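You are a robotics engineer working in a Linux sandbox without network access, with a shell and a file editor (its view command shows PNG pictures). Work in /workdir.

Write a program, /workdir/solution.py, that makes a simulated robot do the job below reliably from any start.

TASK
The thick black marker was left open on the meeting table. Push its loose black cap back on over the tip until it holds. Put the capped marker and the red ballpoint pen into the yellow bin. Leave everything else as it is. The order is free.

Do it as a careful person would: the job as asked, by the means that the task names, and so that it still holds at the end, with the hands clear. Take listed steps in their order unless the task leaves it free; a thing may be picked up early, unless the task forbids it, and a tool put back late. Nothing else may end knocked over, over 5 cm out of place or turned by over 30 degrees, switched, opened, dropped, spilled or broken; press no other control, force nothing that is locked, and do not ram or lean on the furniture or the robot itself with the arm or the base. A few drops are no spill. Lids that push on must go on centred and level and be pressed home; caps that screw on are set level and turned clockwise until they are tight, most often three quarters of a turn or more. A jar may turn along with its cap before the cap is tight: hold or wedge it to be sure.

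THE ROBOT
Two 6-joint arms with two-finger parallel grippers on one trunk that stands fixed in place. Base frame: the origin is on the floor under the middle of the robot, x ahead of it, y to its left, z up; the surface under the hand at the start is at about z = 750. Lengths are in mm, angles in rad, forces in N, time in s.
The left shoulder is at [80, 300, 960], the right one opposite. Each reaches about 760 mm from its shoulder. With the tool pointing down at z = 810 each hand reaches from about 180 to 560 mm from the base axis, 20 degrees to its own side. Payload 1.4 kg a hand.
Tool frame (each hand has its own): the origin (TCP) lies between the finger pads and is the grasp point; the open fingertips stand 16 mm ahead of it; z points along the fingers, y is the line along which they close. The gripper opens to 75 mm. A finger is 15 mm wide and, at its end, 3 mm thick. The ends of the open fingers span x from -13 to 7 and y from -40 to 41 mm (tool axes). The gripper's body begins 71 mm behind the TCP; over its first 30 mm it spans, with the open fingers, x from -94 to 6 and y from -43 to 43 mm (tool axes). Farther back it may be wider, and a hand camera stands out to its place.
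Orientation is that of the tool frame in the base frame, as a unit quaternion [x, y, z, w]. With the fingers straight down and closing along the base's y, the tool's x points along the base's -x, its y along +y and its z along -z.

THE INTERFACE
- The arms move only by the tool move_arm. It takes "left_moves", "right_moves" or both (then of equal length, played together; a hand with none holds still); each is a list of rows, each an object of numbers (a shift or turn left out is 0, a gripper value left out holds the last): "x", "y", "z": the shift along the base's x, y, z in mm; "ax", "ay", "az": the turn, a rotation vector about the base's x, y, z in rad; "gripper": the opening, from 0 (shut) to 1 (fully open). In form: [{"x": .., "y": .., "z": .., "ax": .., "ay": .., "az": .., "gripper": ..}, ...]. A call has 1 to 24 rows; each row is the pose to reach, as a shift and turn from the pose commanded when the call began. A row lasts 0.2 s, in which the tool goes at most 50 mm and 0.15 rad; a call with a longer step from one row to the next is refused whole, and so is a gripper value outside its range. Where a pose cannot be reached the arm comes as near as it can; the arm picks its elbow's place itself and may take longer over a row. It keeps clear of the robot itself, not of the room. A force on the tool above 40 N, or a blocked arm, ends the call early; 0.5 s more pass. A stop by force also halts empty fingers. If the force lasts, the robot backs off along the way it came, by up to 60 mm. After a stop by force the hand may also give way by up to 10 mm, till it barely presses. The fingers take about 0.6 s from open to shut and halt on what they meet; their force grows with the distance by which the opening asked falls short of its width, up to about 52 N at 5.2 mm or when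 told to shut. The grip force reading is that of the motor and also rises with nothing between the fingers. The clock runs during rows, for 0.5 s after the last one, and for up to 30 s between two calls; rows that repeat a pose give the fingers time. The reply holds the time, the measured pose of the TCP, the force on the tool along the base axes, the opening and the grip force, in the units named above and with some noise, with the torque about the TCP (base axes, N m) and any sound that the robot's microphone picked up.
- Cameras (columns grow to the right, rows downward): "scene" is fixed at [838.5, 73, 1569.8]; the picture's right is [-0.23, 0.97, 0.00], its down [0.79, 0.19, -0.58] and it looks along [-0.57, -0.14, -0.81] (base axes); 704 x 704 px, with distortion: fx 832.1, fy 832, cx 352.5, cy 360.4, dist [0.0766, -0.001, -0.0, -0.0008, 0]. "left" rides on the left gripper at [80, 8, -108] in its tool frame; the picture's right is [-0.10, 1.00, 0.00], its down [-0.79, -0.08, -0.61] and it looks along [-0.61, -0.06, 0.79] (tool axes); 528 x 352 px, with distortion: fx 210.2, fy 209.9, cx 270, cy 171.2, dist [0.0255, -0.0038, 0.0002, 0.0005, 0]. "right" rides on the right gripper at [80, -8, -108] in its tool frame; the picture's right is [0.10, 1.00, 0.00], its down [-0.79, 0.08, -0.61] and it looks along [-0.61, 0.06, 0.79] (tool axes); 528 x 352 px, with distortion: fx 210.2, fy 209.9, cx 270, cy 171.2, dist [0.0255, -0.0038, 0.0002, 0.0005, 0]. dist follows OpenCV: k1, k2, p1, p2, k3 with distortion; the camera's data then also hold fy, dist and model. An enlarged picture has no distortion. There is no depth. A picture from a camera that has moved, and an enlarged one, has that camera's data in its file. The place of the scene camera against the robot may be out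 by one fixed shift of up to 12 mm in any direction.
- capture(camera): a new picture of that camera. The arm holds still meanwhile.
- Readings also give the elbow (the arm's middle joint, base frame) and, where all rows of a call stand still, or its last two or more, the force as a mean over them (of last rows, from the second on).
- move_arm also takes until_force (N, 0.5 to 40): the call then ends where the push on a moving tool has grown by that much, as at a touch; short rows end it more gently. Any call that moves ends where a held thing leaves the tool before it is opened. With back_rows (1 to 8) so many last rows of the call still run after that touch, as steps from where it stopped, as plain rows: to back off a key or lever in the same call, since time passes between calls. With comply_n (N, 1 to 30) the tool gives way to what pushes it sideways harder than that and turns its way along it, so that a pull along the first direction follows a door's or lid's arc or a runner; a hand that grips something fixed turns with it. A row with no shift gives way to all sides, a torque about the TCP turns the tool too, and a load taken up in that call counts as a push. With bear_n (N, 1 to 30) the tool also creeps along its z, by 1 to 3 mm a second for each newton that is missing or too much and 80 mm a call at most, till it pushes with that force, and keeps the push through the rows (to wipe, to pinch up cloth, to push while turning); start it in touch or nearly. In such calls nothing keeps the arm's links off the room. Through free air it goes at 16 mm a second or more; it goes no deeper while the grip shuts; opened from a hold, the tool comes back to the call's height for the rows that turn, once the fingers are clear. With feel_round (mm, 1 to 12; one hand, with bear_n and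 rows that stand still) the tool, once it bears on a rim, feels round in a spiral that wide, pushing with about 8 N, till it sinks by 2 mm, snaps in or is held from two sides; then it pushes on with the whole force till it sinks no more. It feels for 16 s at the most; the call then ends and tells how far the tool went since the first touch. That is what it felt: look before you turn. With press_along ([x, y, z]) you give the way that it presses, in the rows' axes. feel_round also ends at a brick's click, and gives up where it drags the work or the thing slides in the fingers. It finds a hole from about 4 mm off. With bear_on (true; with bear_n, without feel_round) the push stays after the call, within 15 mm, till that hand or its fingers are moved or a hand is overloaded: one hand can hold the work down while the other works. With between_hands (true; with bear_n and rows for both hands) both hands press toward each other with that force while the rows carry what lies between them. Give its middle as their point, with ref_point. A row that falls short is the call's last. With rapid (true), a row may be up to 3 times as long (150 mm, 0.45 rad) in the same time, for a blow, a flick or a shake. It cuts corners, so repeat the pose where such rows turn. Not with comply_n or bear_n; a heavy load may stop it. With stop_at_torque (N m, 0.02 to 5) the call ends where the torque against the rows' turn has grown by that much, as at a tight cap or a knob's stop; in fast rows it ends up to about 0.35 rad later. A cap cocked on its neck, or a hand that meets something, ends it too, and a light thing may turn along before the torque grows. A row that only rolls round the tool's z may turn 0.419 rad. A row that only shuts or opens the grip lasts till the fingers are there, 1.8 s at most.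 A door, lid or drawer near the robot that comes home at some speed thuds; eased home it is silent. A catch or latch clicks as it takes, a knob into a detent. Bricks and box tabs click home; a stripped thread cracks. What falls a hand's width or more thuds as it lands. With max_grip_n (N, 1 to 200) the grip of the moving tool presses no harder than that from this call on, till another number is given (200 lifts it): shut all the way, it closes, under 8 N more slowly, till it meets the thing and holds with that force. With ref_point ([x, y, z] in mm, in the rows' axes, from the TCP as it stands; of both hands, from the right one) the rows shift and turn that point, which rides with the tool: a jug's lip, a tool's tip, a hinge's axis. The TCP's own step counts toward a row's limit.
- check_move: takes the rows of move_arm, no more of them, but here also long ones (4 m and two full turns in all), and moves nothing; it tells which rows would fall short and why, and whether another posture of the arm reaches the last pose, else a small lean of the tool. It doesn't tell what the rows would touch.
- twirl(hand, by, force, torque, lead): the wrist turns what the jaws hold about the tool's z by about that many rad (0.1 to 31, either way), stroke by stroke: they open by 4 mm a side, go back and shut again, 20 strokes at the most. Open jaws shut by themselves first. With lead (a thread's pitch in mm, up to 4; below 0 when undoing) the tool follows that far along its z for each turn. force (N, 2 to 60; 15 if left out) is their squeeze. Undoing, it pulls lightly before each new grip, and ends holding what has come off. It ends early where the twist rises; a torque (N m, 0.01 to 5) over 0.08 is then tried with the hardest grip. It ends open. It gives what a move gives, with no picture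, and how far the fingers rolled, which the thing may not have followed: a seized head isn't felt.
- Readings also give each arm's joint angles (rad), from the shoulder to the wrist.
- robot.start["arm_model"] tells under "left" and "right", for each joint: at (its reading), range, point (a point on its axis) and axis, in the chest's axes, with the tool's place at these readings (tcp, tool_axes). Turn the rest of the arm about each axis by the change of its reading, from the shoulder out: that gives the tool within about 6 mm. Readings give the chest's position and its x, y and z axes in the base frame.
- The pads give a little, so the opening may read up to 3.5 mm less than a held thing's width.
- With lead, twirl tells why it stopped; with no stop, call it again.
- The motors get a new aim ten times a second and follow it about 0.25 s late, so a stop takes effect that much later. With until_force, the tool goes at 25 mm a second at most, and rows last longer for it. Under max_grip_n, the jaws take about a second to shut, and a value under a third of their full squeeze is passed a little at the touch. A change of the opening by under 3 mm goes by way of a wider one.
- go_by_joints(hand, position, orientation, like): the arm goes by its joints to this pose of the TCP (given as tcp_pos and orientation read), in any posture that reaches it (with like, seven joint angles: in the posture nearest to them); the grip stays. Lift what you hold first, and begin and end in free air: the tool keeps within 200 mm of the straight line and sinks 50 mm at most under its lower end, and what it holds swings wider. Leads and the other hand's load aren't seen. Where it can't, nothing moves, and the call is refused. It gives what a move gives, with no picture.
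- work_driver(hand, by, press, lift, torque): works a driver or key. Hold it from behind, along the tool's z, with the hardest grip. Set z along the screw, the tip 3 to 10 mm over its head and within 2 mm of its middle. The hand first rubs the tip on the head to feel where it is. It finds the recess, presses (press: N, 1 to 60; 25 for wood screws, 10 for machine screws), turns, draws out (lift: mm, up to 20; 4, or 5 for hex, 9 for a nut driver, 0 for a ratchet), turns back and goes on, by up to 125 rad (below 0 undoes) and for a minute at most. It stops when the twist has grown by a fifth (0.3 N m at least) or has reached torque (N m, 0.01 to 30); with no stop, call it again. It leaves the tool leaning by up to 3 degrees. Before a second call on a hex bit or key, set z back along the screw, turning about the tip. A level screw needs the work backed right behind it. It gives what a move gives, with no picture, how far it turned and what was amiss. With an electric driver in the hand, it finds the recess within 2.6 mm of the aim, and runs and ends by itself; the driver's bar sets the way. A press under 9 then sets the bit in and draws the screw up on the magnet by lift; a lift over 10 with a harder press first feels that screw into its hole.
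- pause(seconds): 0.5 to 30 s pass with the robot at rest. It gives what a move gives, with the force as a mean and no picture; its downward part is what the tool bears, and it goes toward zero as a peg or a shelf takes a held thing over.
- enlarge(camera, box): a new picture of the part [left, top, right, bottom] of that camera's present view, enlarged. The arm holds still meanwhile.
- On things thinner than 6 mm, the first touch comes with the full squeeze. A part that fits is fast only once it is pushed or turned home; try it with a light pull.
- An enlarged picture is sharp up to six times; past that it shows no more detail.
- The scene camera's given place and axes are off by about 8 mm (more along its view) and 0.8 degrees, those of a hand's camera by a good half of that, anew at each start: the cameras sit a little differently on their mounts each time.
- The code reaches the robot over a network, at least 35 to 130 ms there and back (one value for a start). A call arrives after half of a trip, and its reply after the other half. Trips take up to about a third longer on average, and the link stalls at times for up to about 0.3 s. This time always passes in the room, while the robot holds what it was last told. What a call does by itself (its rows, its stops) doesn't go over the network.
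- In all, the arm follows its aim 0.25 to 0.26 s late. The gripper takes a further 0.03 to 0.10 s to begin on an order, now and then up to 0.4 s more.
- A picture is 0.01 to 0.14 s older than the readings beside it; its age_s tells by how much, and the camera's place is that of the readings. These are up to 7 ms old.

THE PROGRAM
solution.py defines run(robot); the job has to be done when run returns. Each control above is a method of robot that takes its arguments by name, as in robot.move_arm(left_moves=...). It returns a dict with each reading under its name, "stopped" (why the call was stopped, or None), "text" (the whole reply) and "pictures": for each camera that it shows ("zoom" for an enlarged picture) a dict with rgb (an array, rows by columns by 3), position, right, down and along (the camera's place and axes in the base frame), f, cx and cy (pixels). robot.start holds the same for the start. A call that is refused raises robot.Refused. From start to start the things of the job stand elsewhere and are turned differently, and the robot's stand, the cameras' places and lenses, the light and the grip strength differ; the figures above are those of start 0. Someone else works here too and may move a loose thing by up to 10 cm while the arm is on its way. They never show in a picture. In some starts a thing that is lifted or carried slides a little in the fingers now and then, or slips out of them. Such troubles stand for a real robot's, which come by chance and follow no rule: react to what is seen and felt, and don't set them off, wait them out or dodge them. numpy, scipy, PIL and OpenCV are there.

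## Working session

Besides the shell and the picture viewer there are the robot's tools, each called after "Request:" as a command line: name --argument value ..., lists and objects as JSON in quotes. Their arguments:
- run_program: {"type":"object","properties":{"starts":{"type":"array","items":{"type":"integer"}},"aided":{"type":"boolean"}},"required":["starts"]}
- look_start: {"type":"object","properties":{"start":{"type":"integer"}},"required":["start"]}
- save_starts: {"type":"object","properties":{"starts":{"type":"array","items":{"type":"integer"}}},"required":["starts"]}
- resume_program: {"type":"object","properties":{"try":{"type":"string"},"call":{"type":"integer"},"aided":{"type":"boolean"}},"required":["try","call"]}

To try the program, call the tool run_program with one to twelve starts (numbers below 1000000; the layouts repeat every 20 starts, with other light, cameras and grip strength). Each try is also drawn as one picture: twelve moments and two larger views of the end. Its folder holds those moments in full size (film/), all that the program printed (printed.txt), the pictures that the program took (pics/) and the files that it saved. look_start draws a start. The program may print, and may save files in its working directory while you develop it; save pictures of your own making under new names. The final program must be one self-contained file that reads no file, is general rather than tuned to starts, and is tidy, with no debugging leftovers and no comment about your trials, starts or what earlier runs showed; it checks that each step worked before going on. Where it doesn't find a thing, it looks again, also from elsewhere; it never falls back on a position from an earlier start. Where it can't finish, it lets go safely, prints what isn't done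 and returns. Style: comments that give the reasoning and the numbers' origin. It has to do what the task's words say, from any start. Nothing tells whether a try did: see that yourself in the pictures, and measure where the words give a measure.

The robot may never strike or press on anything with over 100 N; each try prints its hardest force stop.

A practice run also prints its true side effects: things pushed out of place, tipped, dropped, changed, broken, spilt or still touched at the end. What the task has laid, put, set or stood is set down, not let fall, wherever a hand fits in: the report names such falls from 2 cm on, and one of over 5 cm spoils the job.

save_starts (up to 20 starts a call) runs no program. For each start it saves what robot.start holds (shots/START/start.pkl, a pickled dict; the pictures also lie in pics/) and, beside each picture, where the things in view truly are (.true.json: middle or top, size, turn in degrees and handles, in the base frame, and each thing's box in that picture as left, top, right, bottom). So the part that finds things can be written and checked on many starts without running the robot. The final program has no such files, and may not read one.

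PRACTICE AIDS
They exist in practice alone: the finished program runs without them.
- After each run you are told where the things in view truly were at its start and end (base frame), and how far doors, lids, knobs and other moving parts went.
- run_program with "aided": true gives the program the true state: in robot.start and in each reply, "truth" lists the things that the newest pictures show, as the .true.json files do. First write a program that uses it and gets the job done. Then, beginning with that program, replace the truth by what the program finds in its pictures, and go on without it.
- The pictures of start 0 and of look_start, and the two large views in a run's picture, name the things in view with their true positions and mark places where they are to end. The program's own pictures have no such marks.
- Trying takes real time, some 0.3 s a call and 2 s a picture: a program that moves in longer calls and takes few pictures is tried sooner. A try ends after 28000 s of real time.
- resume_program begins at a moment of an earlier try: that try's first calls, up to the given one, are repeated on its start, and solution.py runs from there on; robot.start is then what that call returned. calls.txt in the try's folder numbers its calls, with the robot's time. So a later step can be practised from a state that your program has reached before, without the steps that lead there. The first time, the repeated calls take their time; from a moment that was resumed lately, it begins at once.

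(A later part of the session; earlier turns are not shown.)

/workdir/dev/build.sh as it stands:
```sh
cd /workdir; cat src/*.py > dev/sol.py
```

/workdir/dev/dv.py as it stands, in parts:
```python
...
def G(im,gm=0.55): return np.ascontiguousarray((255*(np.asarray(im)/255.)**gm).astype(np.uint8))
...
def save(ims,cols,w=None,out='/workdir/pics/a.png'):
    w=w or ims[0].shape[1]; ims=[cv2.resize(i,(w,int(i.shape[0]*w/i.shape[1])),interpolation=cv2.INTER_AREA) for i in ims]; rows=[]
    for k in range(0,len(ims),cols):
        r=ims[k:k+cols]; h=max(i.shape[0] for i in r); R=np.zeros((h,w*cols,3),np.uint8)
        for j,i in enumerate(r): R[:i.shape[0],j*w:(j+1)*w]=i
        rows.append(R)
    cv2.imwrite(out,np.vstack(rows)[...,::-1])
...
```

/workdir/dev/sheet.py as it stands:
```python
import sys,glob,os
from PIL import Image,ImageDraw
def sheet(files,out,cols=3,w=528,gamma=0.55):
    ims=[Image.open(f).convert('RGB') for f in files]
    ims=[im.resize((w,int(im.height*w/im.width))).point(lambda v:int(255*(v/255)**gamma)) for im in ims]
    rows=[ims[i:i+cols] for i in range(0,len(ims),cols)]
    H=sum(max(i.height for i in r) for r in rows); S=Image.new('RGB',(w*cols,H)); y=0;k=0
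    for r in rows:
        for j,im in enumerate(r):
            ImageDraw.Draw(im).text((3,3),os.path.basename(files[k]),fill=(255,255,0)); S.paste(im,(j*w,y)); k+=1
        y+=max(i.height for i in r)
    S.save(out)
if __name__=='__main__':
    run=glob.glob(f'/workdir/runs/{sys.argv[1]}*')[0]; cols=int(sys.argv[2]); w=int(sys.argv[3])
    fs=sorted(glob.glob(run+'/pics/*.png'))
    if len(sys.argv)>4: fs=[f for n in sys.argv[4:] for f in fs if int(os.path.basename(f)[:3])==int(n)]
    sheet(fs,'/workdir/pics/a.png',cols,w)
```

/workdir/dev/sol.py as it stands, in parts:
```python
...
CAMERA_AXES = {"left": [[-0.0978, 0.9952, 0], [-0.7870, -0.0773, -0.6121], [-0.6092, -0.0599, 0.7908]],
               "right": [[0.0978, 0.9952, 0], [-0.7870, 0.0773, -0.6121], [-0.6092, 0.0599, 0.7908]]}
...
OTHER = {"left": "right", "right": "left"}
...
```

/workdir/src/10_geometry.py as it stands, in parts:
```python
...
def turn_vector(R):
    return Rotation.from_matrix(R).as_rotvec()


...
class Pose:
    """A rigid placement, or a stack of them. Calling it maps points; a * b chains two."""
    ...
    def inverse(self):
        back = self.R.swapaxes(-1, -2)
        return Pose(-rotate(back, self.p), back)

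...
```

View /workdir/start0/pics/000_scene.png

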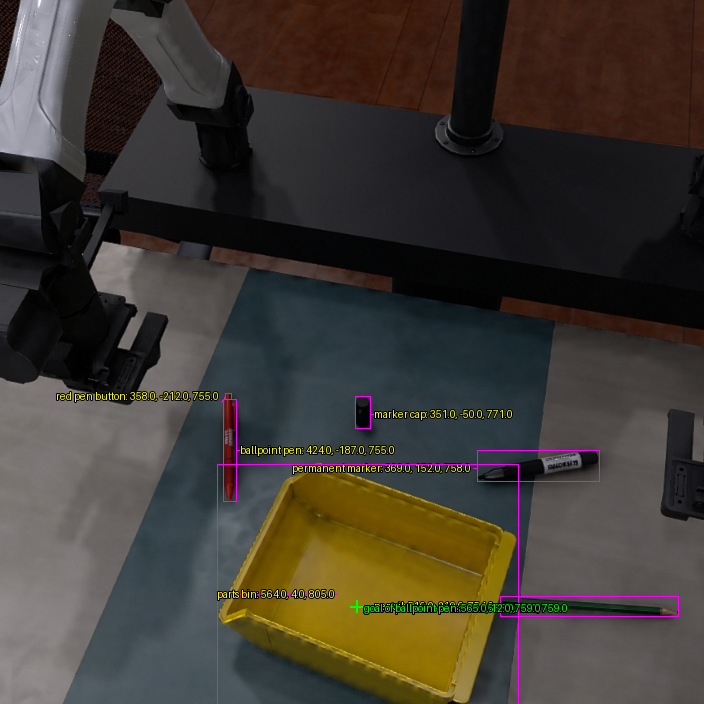

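```bash
cd /workdir; cat dev/hx.py; cat solution.py | sed -n '/def run/,$p'; cat runs/006_start4/calls.txt | head -60; nproc; free -g
```

```text
r=np.radians
class Ex:
    def __init__(s,robot):
        s.rb=robot; s.last=dict(robot.start); s.truth=robot.start.get('truth'); s.n=0; s.log=[]
    def take(s,o):
        s.last.update(o); 
        if 'truth' in o: s.truth=o['truth']
        return o
    def pose(s,h): return np.array(s.last[h+'_tcp_pos']), Rot.from_quat(s.last[h+'_orientation']).as_matrix()
    def rows(s,h,p,R,step,astep,n=None):
        p0,R0=s.pose(h); d=np.asarray(p)-p0; w=logr(R@R0.T)
        n=n or int(max(1,np.ceil(np.linalg.norm(d)/step),np.ceil(np.linalg.norm(w)/astep)))
        return [dict(x=d[0]*k/n,y=d[1]*k/n,z=d[2]*k/n,ax=w[0]*k/n,ay=w[1]*k/n,az=w[2]*k/n) for k in range(1,n+1)]
    def go(s,h,p,R,grip=None,step=35,astep=0.12,fix=1,**kw):
        for i in range(1+fix):
            rows=s.rows(h,p,R,step,astep)
            if grip is not None:
                for x in rows: x['gripper']=grip
            o=s.take(s.rb.move_arm(**{h+'_moves':rows},**kw))
            s.show(h,o,p,R)
            if o['stopped']: break
        return o
    def show(s,h,o,p=None,R=None):
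        pp,RR=s.pose(h)
        extra=[l for l in o['text'].split('\n') if not l.startswith(('left','right','chest','time'))]
        print(h,'%.1f'%o['time'],pp,'err',None if p is None else (pp-p).round(1),None if R is None else np.degrees(logr(RR@R.T)).round(1),'F',o[h+'_contact_force'],'gap',o[h+'_finger_gap'],o[h+'_gripper_force'],o['stopped'],extra)
    def grip(s,h,g,**kw):
        o=s.take(s.rb.move_arm(**{h+'_moves':[dict(gripper=g)]*2},**kw)); s.show(h,o); return o
    def cap(s,c):
        o=s.rb.capture(camera=c); s.truth=o.get('truth'); s.keep(c,o['pictures'][c]); return o['pictures'][c]
    def zoom(s,c,box):
        o=s.rb.enlarge(camera=c,box=[int(b) for b in box]); s.truth=o.get('truth'); s.keep(c+'z',o['pictures']['zoom']); return o['pictures']['zoom']
    def keep(s,c,p):
        s.log.append(dict(cam=c,pic=p,truth=s.truth,last={k:v for k,v in s.last.items() if k not in('pictures','truth')}))
    def szoom(s,P,rad):
        p=s.rb.start['pictures']['scene'] if 'scene' in s.rb.start['pictures'] else s.cap('scene')
        d=np.array(P)-p['position']; z=d@p['along']; u,v=p['cx']+p['f']*(d@p['right'])/z, p['cy']+p['f']*(d@p['down'])/z
        k=rad*p['f']/z
        return s.zoom('scene',[max(0,u-k),max(0,v-k),min(703,u+k),min(703,v+k)])
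    def th(s,n): 
        for t in s.truth:
            if t['name']==n: return t
    def pt(s):
        for n in ('permanent marker','marker cap'):
            t=s.th(n); print('   T',n,t and {k:v for k,v in t.items() if k not in('name','size','box')})
    def save(s): pickle.dump(s.log,open('log.pkl','wb'))
def run(robot):
    e=Ex(robot); e.show=lambda *a,**k:None
    b=e.th('parts bin'); B=np.array(b['centre'])
    for g in (1,0.55,0.1):
        e.take(robot.move_arm(left_moves=[dict(gripper=g)]*3,right_moves=[dict(gripper=g)]*3))
        for h in ('left','right'): e.zoom(h,[190,110,350,217]); e.cap(h)
    e.grip('left',0.5); e.grip('right',1)
    e.szoom(B,170); e.cap('scene')
    # right camera round the bin and things
    for p,yaw,lean in (([400,-100,950],180,-10),([430,-60,960],180,0),([380,-20,930],215,0),([400,-150,930],250,0),([350,-100,900],270,0),([350,-100,900],140,0),([351,-50,830],180,-25),([400,-200,820],200,0)):
        e.go('right',p,down(r(yaw),r(lean))); e.cap('right')
    e.go('right',[400,-200,900],down(r(200)),fix=0);e.go('right',[398,-320,900],down(r(180)),fix=0)
    for p,yaw,lean in (([400,150,950],180,-10),([380,100,930],145,0),([370,150,900],110,0),([370,150,880],230,0),([370,150,880],255,20),([369,152,810],113,0)):
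        e.go('left',p,down(r(yaw),r(lean))); e.cap('left')
    # left hand side-on for the scene camera
    e.go('left',[369,152,900],down(r(113)),fix=0)
    for p,R in (([380,100,930],holdpose([0,-1,-0.3],0,r(0))@rv([0,0,r(180)])),([380,100,930],holdpose([0,-1,-0.3],0,r(-110))),([380,100,900],down(r(90)))):
        e.go('left',p,R); pp,RR=e.pose('left'); e.szoom(pp+RR@[-20,0,-110],170)
    e.save()
1 1.2 s move_arm
2 1.3 s enlarge
3 1.4 s capture
4 1.5 s enlarge
5 1.6 s capture
6 3.0 s move_arm
7 3.2 s enlarge
8 3.3 s capture
9 3.4 s enlarge
10 3.5 s capture
11 4.9 s move_arm
12 5.0 s enlarge
13 5.1 s capture
14 5.2 s enlarge
15 5.3 s capture
16 6.9 s move_arm
17 8.3 s move_arm
18 8.4 s enlarge
19 8.5 s capture
20 10.6 s move_arm
21 11.4 s move_arm
22 11.4 s capture
23 12.4 s move_arm
24 13.2 s move_arm
25 13.4 s capture
26 15.3 s move_arm
27 16.1 s move_arm
28 16.2 s capture
29 18.0 s move_arm
30 18.8 s move_arm
31 18.9 s capture
32 20.1 s move_arm
33 20.9 s move_arm
34 21.0 s capture
35 25.4 s move_arm
36 26.3 s move_arm
37 26.4 s capture
38 28.5 s move_arm
39 29.3 s move_arm
40 29.4 s capture
41 31.0 s move_arm
42 31.8 s move_arm
43 31.9 s capture
44 33.1 s move_arm
45 34.5 s move_arm
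46 36.1 s move_arm
47 36.9 s move_arm
48 37.0 s capture
49 38.9 s move_arm
50 39.7 s move_arm
51 39.8 s capture
52 41.6 s move_arm
53 42.4 s move_arm
54 42.5 s capture
55 46.7 s move_arm
56 47.5 s move_arm
57 47.6 s capture
58 49.2 s move_arm
59 50.0 s move_arm
60 50.1 s capture
2
               total        used        free      shared  buff/cache   available
Mem:               3           0           3           0           0           3
Swap:              0           0           0
```

```bash
cd /workdir; ls runs/004_start1/pics | grep png | tr '\n' ' '; ls runs/003_start1/pics | grep png | tr '\n' ' '; ls runs/005_start1/pics | grep png | tr '\n' ' '; cat dev/e3.py | head -80
```

```text
049_zoom.png 050_zoom.png 051_scene.png 054_zoom.png 055_zoom.png 056_scene.png 064_zoom.png 066_zoom.png 068_zoom.png 070_zoom.png 072_zoom.png 075_zoom.png 077_zoom.png 000_left.png 000_right.png 000_scene.png 003_left.png 007_left.png 009_left.png 010_zoom.png 014_left.png 017_left.png 021_right.png 024_right.png 027_right.png 028_zoom.png 031_right.png 034_right.png 042_left.png 043_right.png 044_zoom.png 045_zoom.png 046_zoom.png 047_zoom.png 057_left.png 060_left.png 063_left.png 065_left.png 066_zoom.png 074_left.png 075_zoom.png 088_left.png 090_left.png 091_left.png 095_left.png 097_left.png 099_left.png 100_zoom.png 108_left.png 110_zoom.png 123_left.png 125_left.png 126_left.png 129_left.png 131_left.png 133_left.png 134_zoom.png 143_left.png 144_zoom.png 157_left.png 159_left.png 160_left.png 163_left.png 165_left.png 168_left.png 169_zoom.png 176_left.png 177_zoom.png 188_left.png 190_left.png 191_left.png 194_left.png 197_left.png 199_left.png 200_zoom.png 208_left.png 209_zoom.png 221_left.png 223_left.png 224_left.png 227_left.png 230_left.png 232_left.png 233_zoom.png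 241_left.png 242_zoom.png 254_left.png 256_left.png def run(robot):
    e=Ex(robot); e.show0=e.show; e.show=lambda *a,**k:None
    e.take(robot.pause(seconds=0.5))
    pR0,RR0=e.pose('right'); pL0,RL0=e.pose('left')
    def state():
        e.cap('left')
        pR,RR=e.pose('right'); pL,RL=e.pose('left')
        m=e.th('permanent marker'); c=e.th('marker cap')
        if c is None or m is None: e.cap('scene'); m=e.th('permanent marker'); c=e.th('marker cap')
        a=RL@np.array([np.sin(r(70)),0.0,np.cos(r(70))])
        return np.array(m['centre']),np.array(c['centre']),a,RR,(m['yaw'],m['tilt'],c['yaw'],c['tilt'])
    for name,w,off in [('x+9',(9,0),(0,0)),('y+9',(0,9),(0,0)),('y-9',(0,-9),(0,0)),('x-9',(-9,0),(0,0)),('x-16',(-16,0),(0,0)),('y+16',(0,16),(0,0))]:
        R=RR0@rv(r([w[0],w[1],0]))
        m,c,a,RR,_=state(); pR,_=e.pose('right')
        mouth=pR+RR[:,2]*33
        e.go('right',mouth-R[:,2]*33,R)
        for it in range(2):
            m,c,a,RR,_=state(); pR,_=e.pose('right')
            err=(m+a*(68+6))-(c+RR[:,2]*21)
            if np.linalg.norm(err)>1.5: e.go('right',pR+err,R,fix=0)
        m,c,a,RR,ang=state(); print(name,'start err',((m+a*74)-(c+RR[:,2]*21)).round(1),ang)
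        e.zoom('left',[170,0,370,200])
        tot=0
        for k in range(6):
            n=12 if k==0 else 2
            o=e.take(robot.move_arm(right_moves=[dict(zip('xyz',-a*j*3.0)) for j in range(1,n+1)])); tot+=3*n
            heard=[l for l in o['text'].split('\n') if l.startswith('heard')]
            print('  ',tot,'FR %.1f FL %.1f'%(np.dot(o['right_contact_force'],a),np.dot(o['left_contact_force'],a)),heard,o['stopped'])
            if heard: break
        m,c,a,RR,ang=state(); print('   gap %.1f'%((c-m)@a),ang)
        e.zoom('left',[170,0,370,200])
        for k in range(9):
            o=e.take(robot.move_arm(right_moves=[dict(zip('xyz',a*j*4.0)) for j in (1,2)])); tot-=8
            heard=[l for l in o['text'].split('\n') if l.startswith('heard')]
            print('   pull',tot,'FR %.1f FL %.1f'%(np.dot(o['right_contact_force'],a),np.dot(o['left_contact_force'],a)),heard,o['stopped'])
            if heard: break
        e.take(robot.move_arm(right_moves=[dict(zip('xyz',a*(-0)*j)) for j in (1,2)]))
        m,c,a,RR,ang=state(); pR,_=e.pose('right'); g=(c-m)@a
        e.go('right',pR+a*(100-g),RR,fix=0,step=8)
        m,c,a,RR,ang=state(); print('   gap %.1f'%((c-m)@a),ang)
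        if (c-m)@a<85: print('still on'); break
```

```bash
cd /workdir; python3 dev/sheet.py 003 3 528 9 17 27 34 42 43 44 45 46 47; cp pics/a.png pics/b.png; python3 dev/sheet.py 004 3 528 49 50 51 54 55 56 64 66 68 70 72 75 77
```

```text
(no output)
```

View /workdir/pics/b.png

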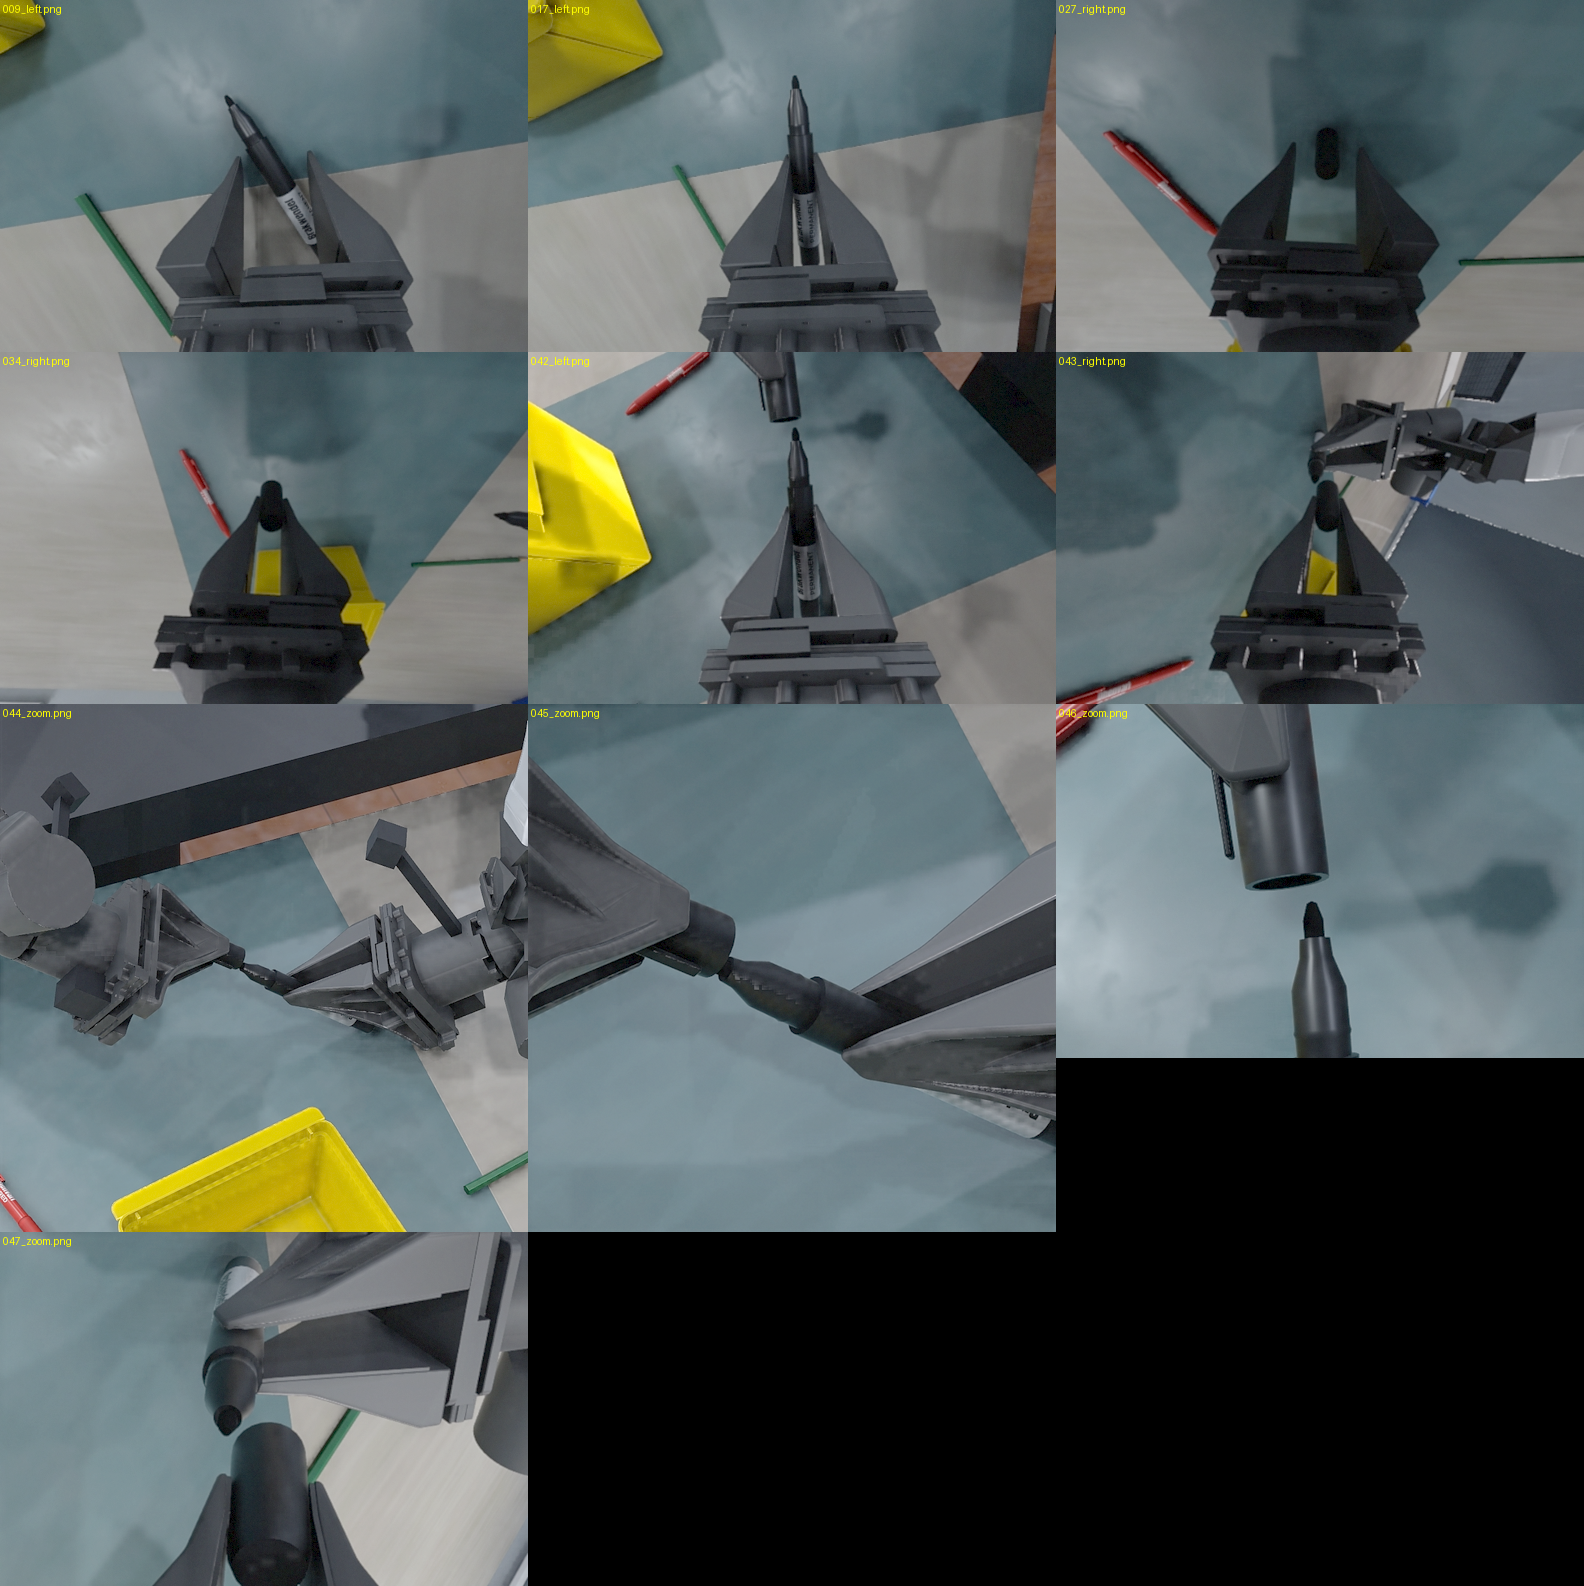

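View /workdir/pics/a.png

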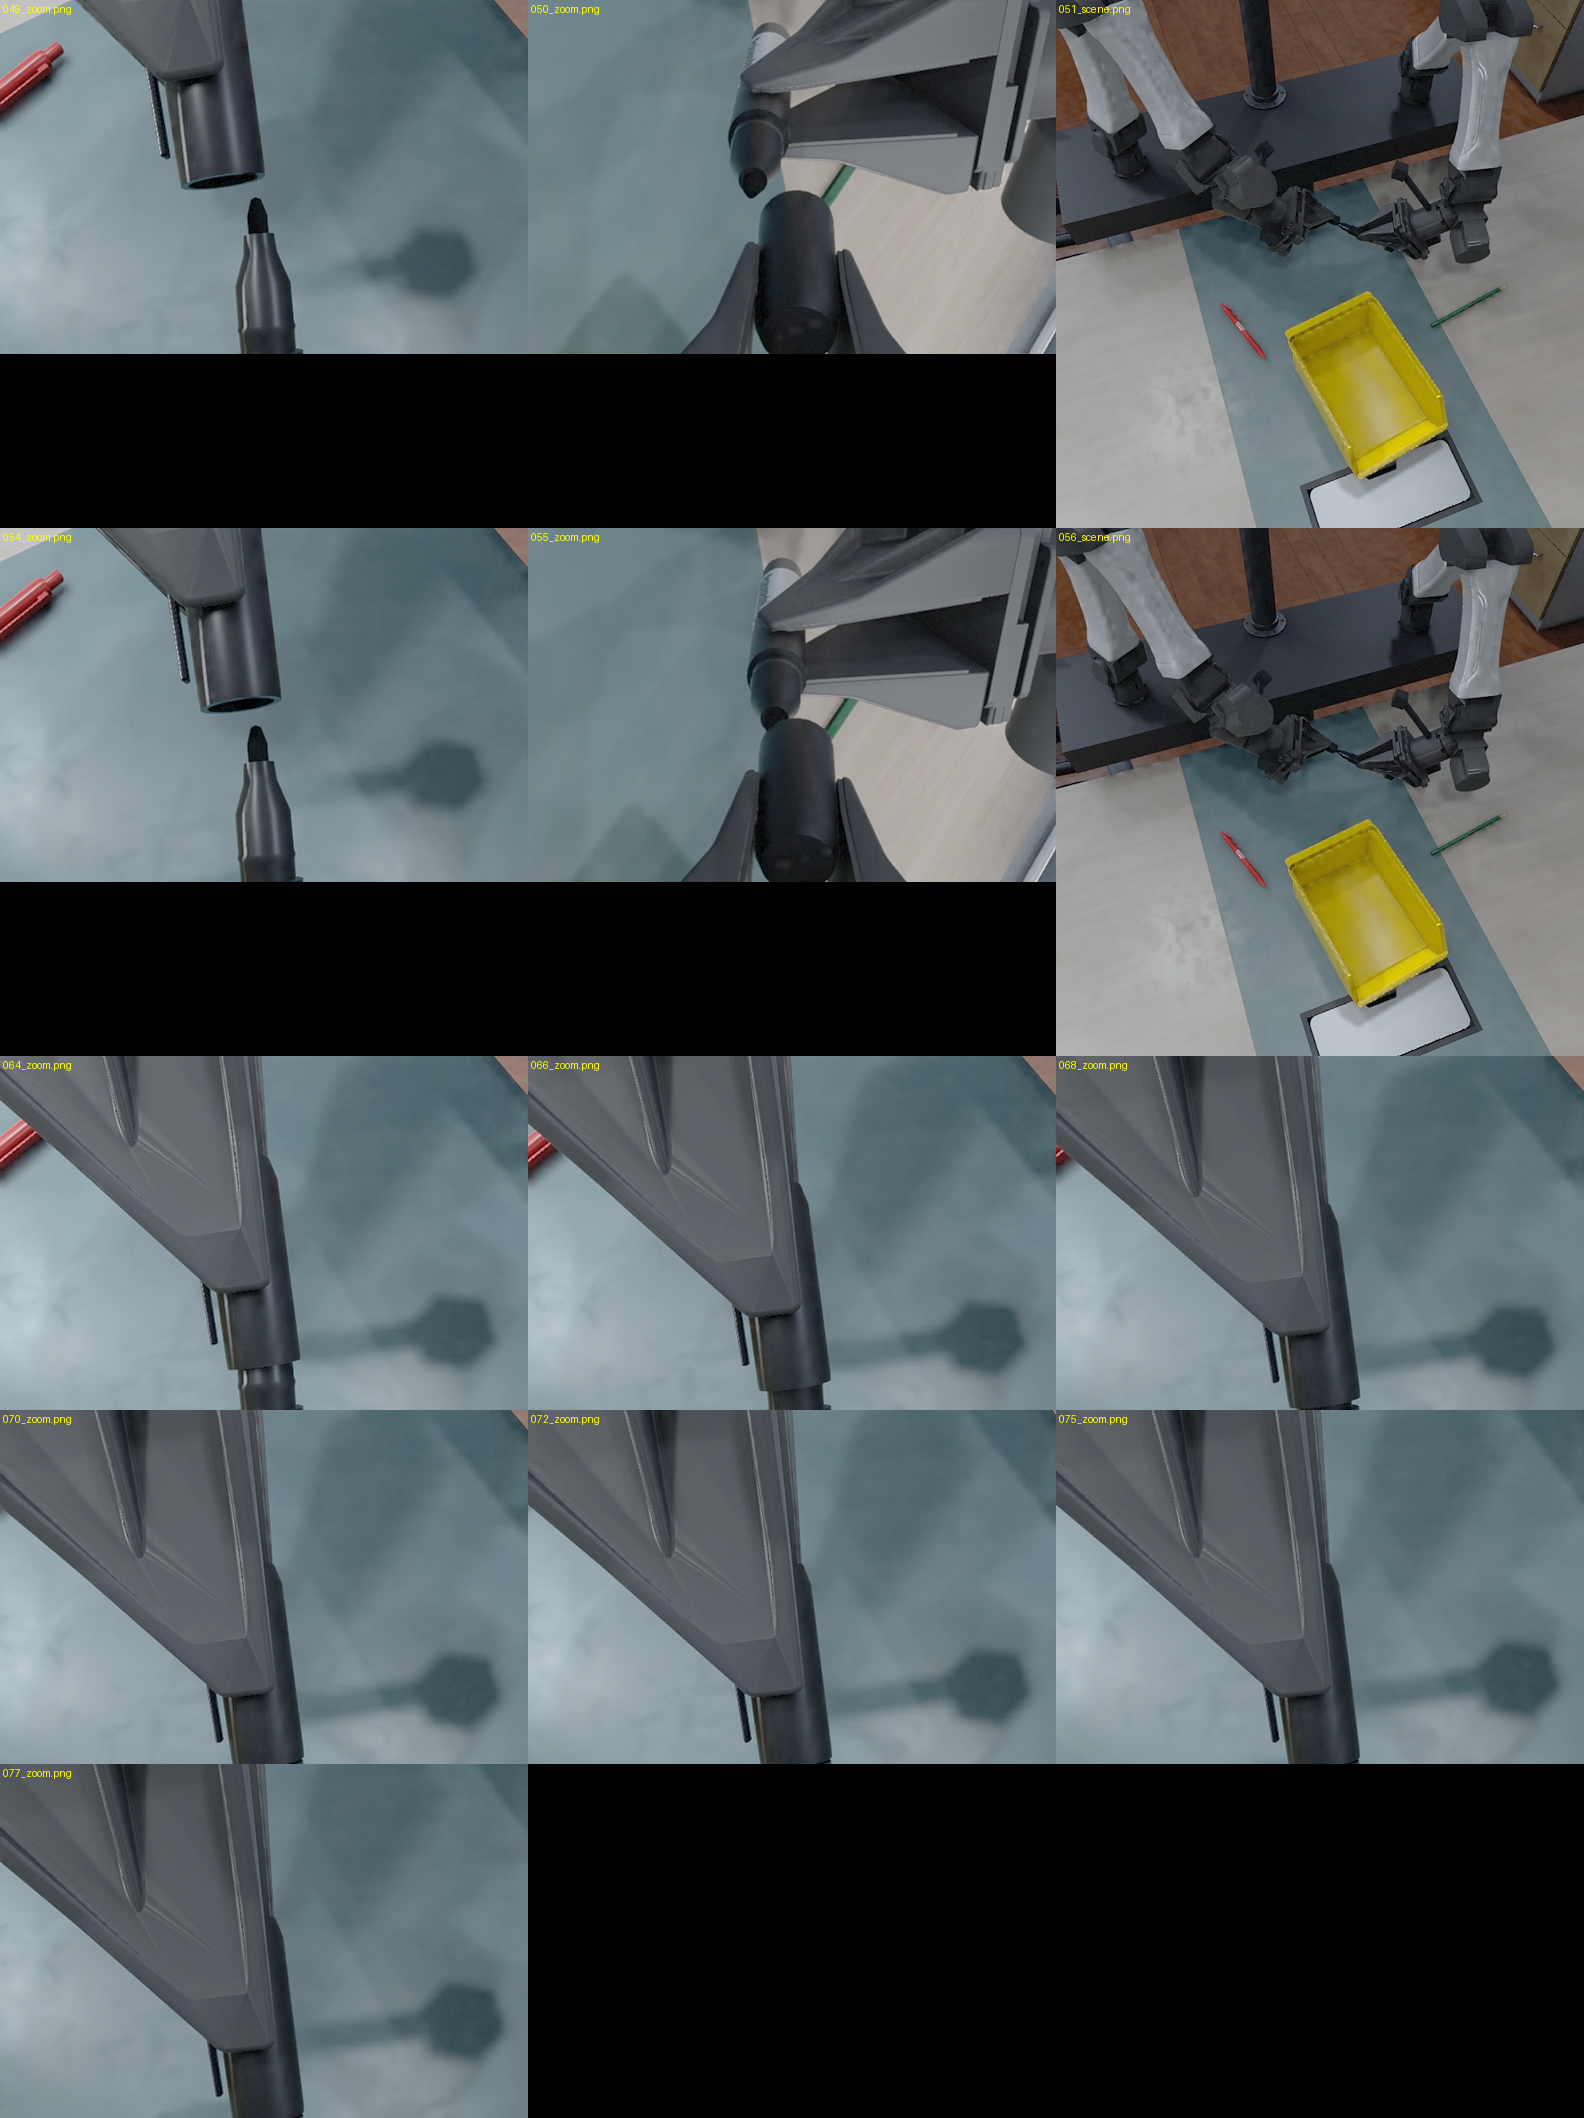

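```bash
cd /workdir/dev; bash build.sh; cat > t9.py <<'E'
from dv import *
for i in range(0,20,3):
    s=pickle.load(open(f'../shots/{i}/start.pkl','rb'))
    for h in OTHER:
        T=Pose(s[h+'_tcp_pos'],Rotation.from_quat(s[h+'_orientation']).as_matrix()); p=s['pictures'][h]
        C=Pose(p['position'],np.array([p[k] for k in('right','down','along')]).T); M=T.inverse()*C
        print(i,h,M.p.round(2),np.degrees(turn_vector(M.R@np.array(CAMERA_AXES[h]))).round(2),p['f'],p['cx'],p['cy'],p['rgb'].shape)
print({k:v for k,v in p.items() if k!='rgb'}); print(s.keys()); print(s['text'][:1500] if 'text' in s else '')
print(json.load(open('../runs/003_start1/pics/042_left.json'))); print(json.load(open('../runs/003_start1/pics/046_zoom.json')))
ims=[G(pickle.load(open(f'../shots/{i}/start.pkl','rb'))['pictures'][c]['rgb']) for i in (0,5,9) for c in ('left','right')]
ims+=[G(pickle.load(open(f'../shots/{i}/start.pkl','rb'))['pictures']['scene']['rgb']) for i in (2,5,9,11,13,16)]
save(ims,3,500)
E
python3 t9.py
```

```text
0 left [  79.24    7.32 -108.12] [-0.02  0.06  0.05] 210.2 270.0 171.2 (352, 528, 3)
0 right [  80.94   -7.4  -108.02] [-0.01  0.01  0.06] 210.2 270.0 171.2 (352, 528, 3)
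3 left [  79.95    8.45 -108.33] [-0.06  0.08  0.07] 210.2 270.0 171.2 (352, 528, 3)
3 right [  79.08   -8.99 -108.17] [-0.02  0.02  0.08] 210.2 270.0 171.2 (352, 528, 3)
6 left [  79.79    6.84 -108.4 ] [-0.12  0.01 -0.04] 210.2 270.0 171.2 (352, 528, 3)
6 right [  81.75   -7.22 -106.59] [-0.1  -0.04  0.03] 210.2 270.0 171.2 (352, 528, 3)
9 left [  80.03    7.71 -108.17] [0.03 0.05 0.05] 210.2 270.0 171.2 (352, 528, 3)
9 right [  79.06   -7.23 -107.54] [-0.02 -0.04 -0.02] 210.2 270.0 171.2 (352, 528, 3)
12 left [  80.12    7.31 -108.24] [-0.   -0.09  0.02] 210.2 270.0 171.2 (352, 528, 3)
12 right [  79.72   -6.55 -108.04] [ 0.04  0.06 -0.03] 210.2 270.0 171.2 (352, 528, 3)
15 left [  79.34    7.14 -108.22] [-0.04  0.01  0.04] 210.2 270.0 171.2 (352, 528, 3)
15 right [  80.77   -7.45 -107.98] [0.07 0.05 0.1 ] 210.2 270.0 171.2 (352, 528, 3)
18 left [  79.47    8.23 -108.14] [ 0.05 -0.07 -0.06] 210.2 270.0 171.2 (352, 528, 3)
18 right [  80.25   -8.29 -107.99] [ 0.14 -0.03 -0.01] 210.2 270.0 171.2 (352, 528, 3)
{'position': array([ 317.1, -310.6,  992.4]), 'right': array([-0.096 ,  0.9953, -0.0069]), 'down': array([0.7843, 0.0799, 0.6152]), 'along': array([ 0.6129,  0.0537, -0.7884]), 'f': 210.2, 'cx': 270.0, 'cy': 171.2, 'fy': 209.9, 'dist': array([ 0.0255, -0.0038,  0.0002,  0.0005,  0.    ]), 'model': 'radial', 'age_s': 0.044}
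dict_keys(['stopped', 'text', 'time', 'left_tcp_pos', 'left_orientation', 'left_contact_force', 'left_moment', 'left_finger_gap', 'left_gripper_force', 'left_joint angles', 'left_elbow', 'right_tcp_pos', 'right_orientation', 'right_contact_force', 'right_moment', 'right_finger_gap', 'right_gripper_force', 'right_joint angles', 'right_elbow', 'chest position', 'chest axes', 'pictures', 'arm_model'])
time: 0.0
left_tcp_pos: [396.2, 299.5, 886.0]
left_orientation: [0.002, 1.0, -0.003, -0.002]
left_contact_force: [0.0, 0.3, 0.3]
left_moment: [-0.02, -0.03, 0.0]
left_finger_gap: 75.0
left_gripper_force: 0.0
left_joint angles: [-0.002, 0.466, 0.0, 1.625, 1.054, 1.564, -0.005]
left_elbow: [197.9, 301.7, 1195.6]
right_tcp_pos: [397.8, -302.9, 884.7]
right_orientation: [0.001, 1.0, -0.002, 0.002]
right_contact_force: [-0.3, -0.4, 0.4]
right_moment: [-0.05, -0.04, 0.04]
right_finger_gap: 75.0
right_gripper_force: 0.1
right_joint angles: [-0.005, 0.466, 0.0, 1.628, 1.042, 1.576, -0.003]
right_elbow: [198.5, -298.3, 1194.4]
chest position: [-0.1, -0.2, 960.0]
chest axes: [[1.0, 0.0, 0.0], [0.0, 1.0, 0.0], [0.0, 0.0, 1.0]]
{'position': [355.7, 118.0, 937.8], 'right': [-0.9182, 0.385, -0.0932], 'down': [0.3945, 0.867, -0.3045], 'along': [-0.0364, -0.3163, -0.948], 'f': 210.2, 'cx': 270.0, 'cy': 171.2, 'fy': 209.9, 'dist': [0.0255, -0.0038, 0.0002, 0.0005, 0], 'model': 'radial', 'age_s': 0.026}
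{'position': [355.7, 117.9, 937.8], 'right': [-0.9181, 0.3851, -0.0933], 'down': [0.3945, 0.8669, -0.3045], 'along': [-0.0364, -0.3164, -0.948], 'f': 558.3, 'cx': 264.1, 'cy': 451.9, 'age_s': 0.031}
```

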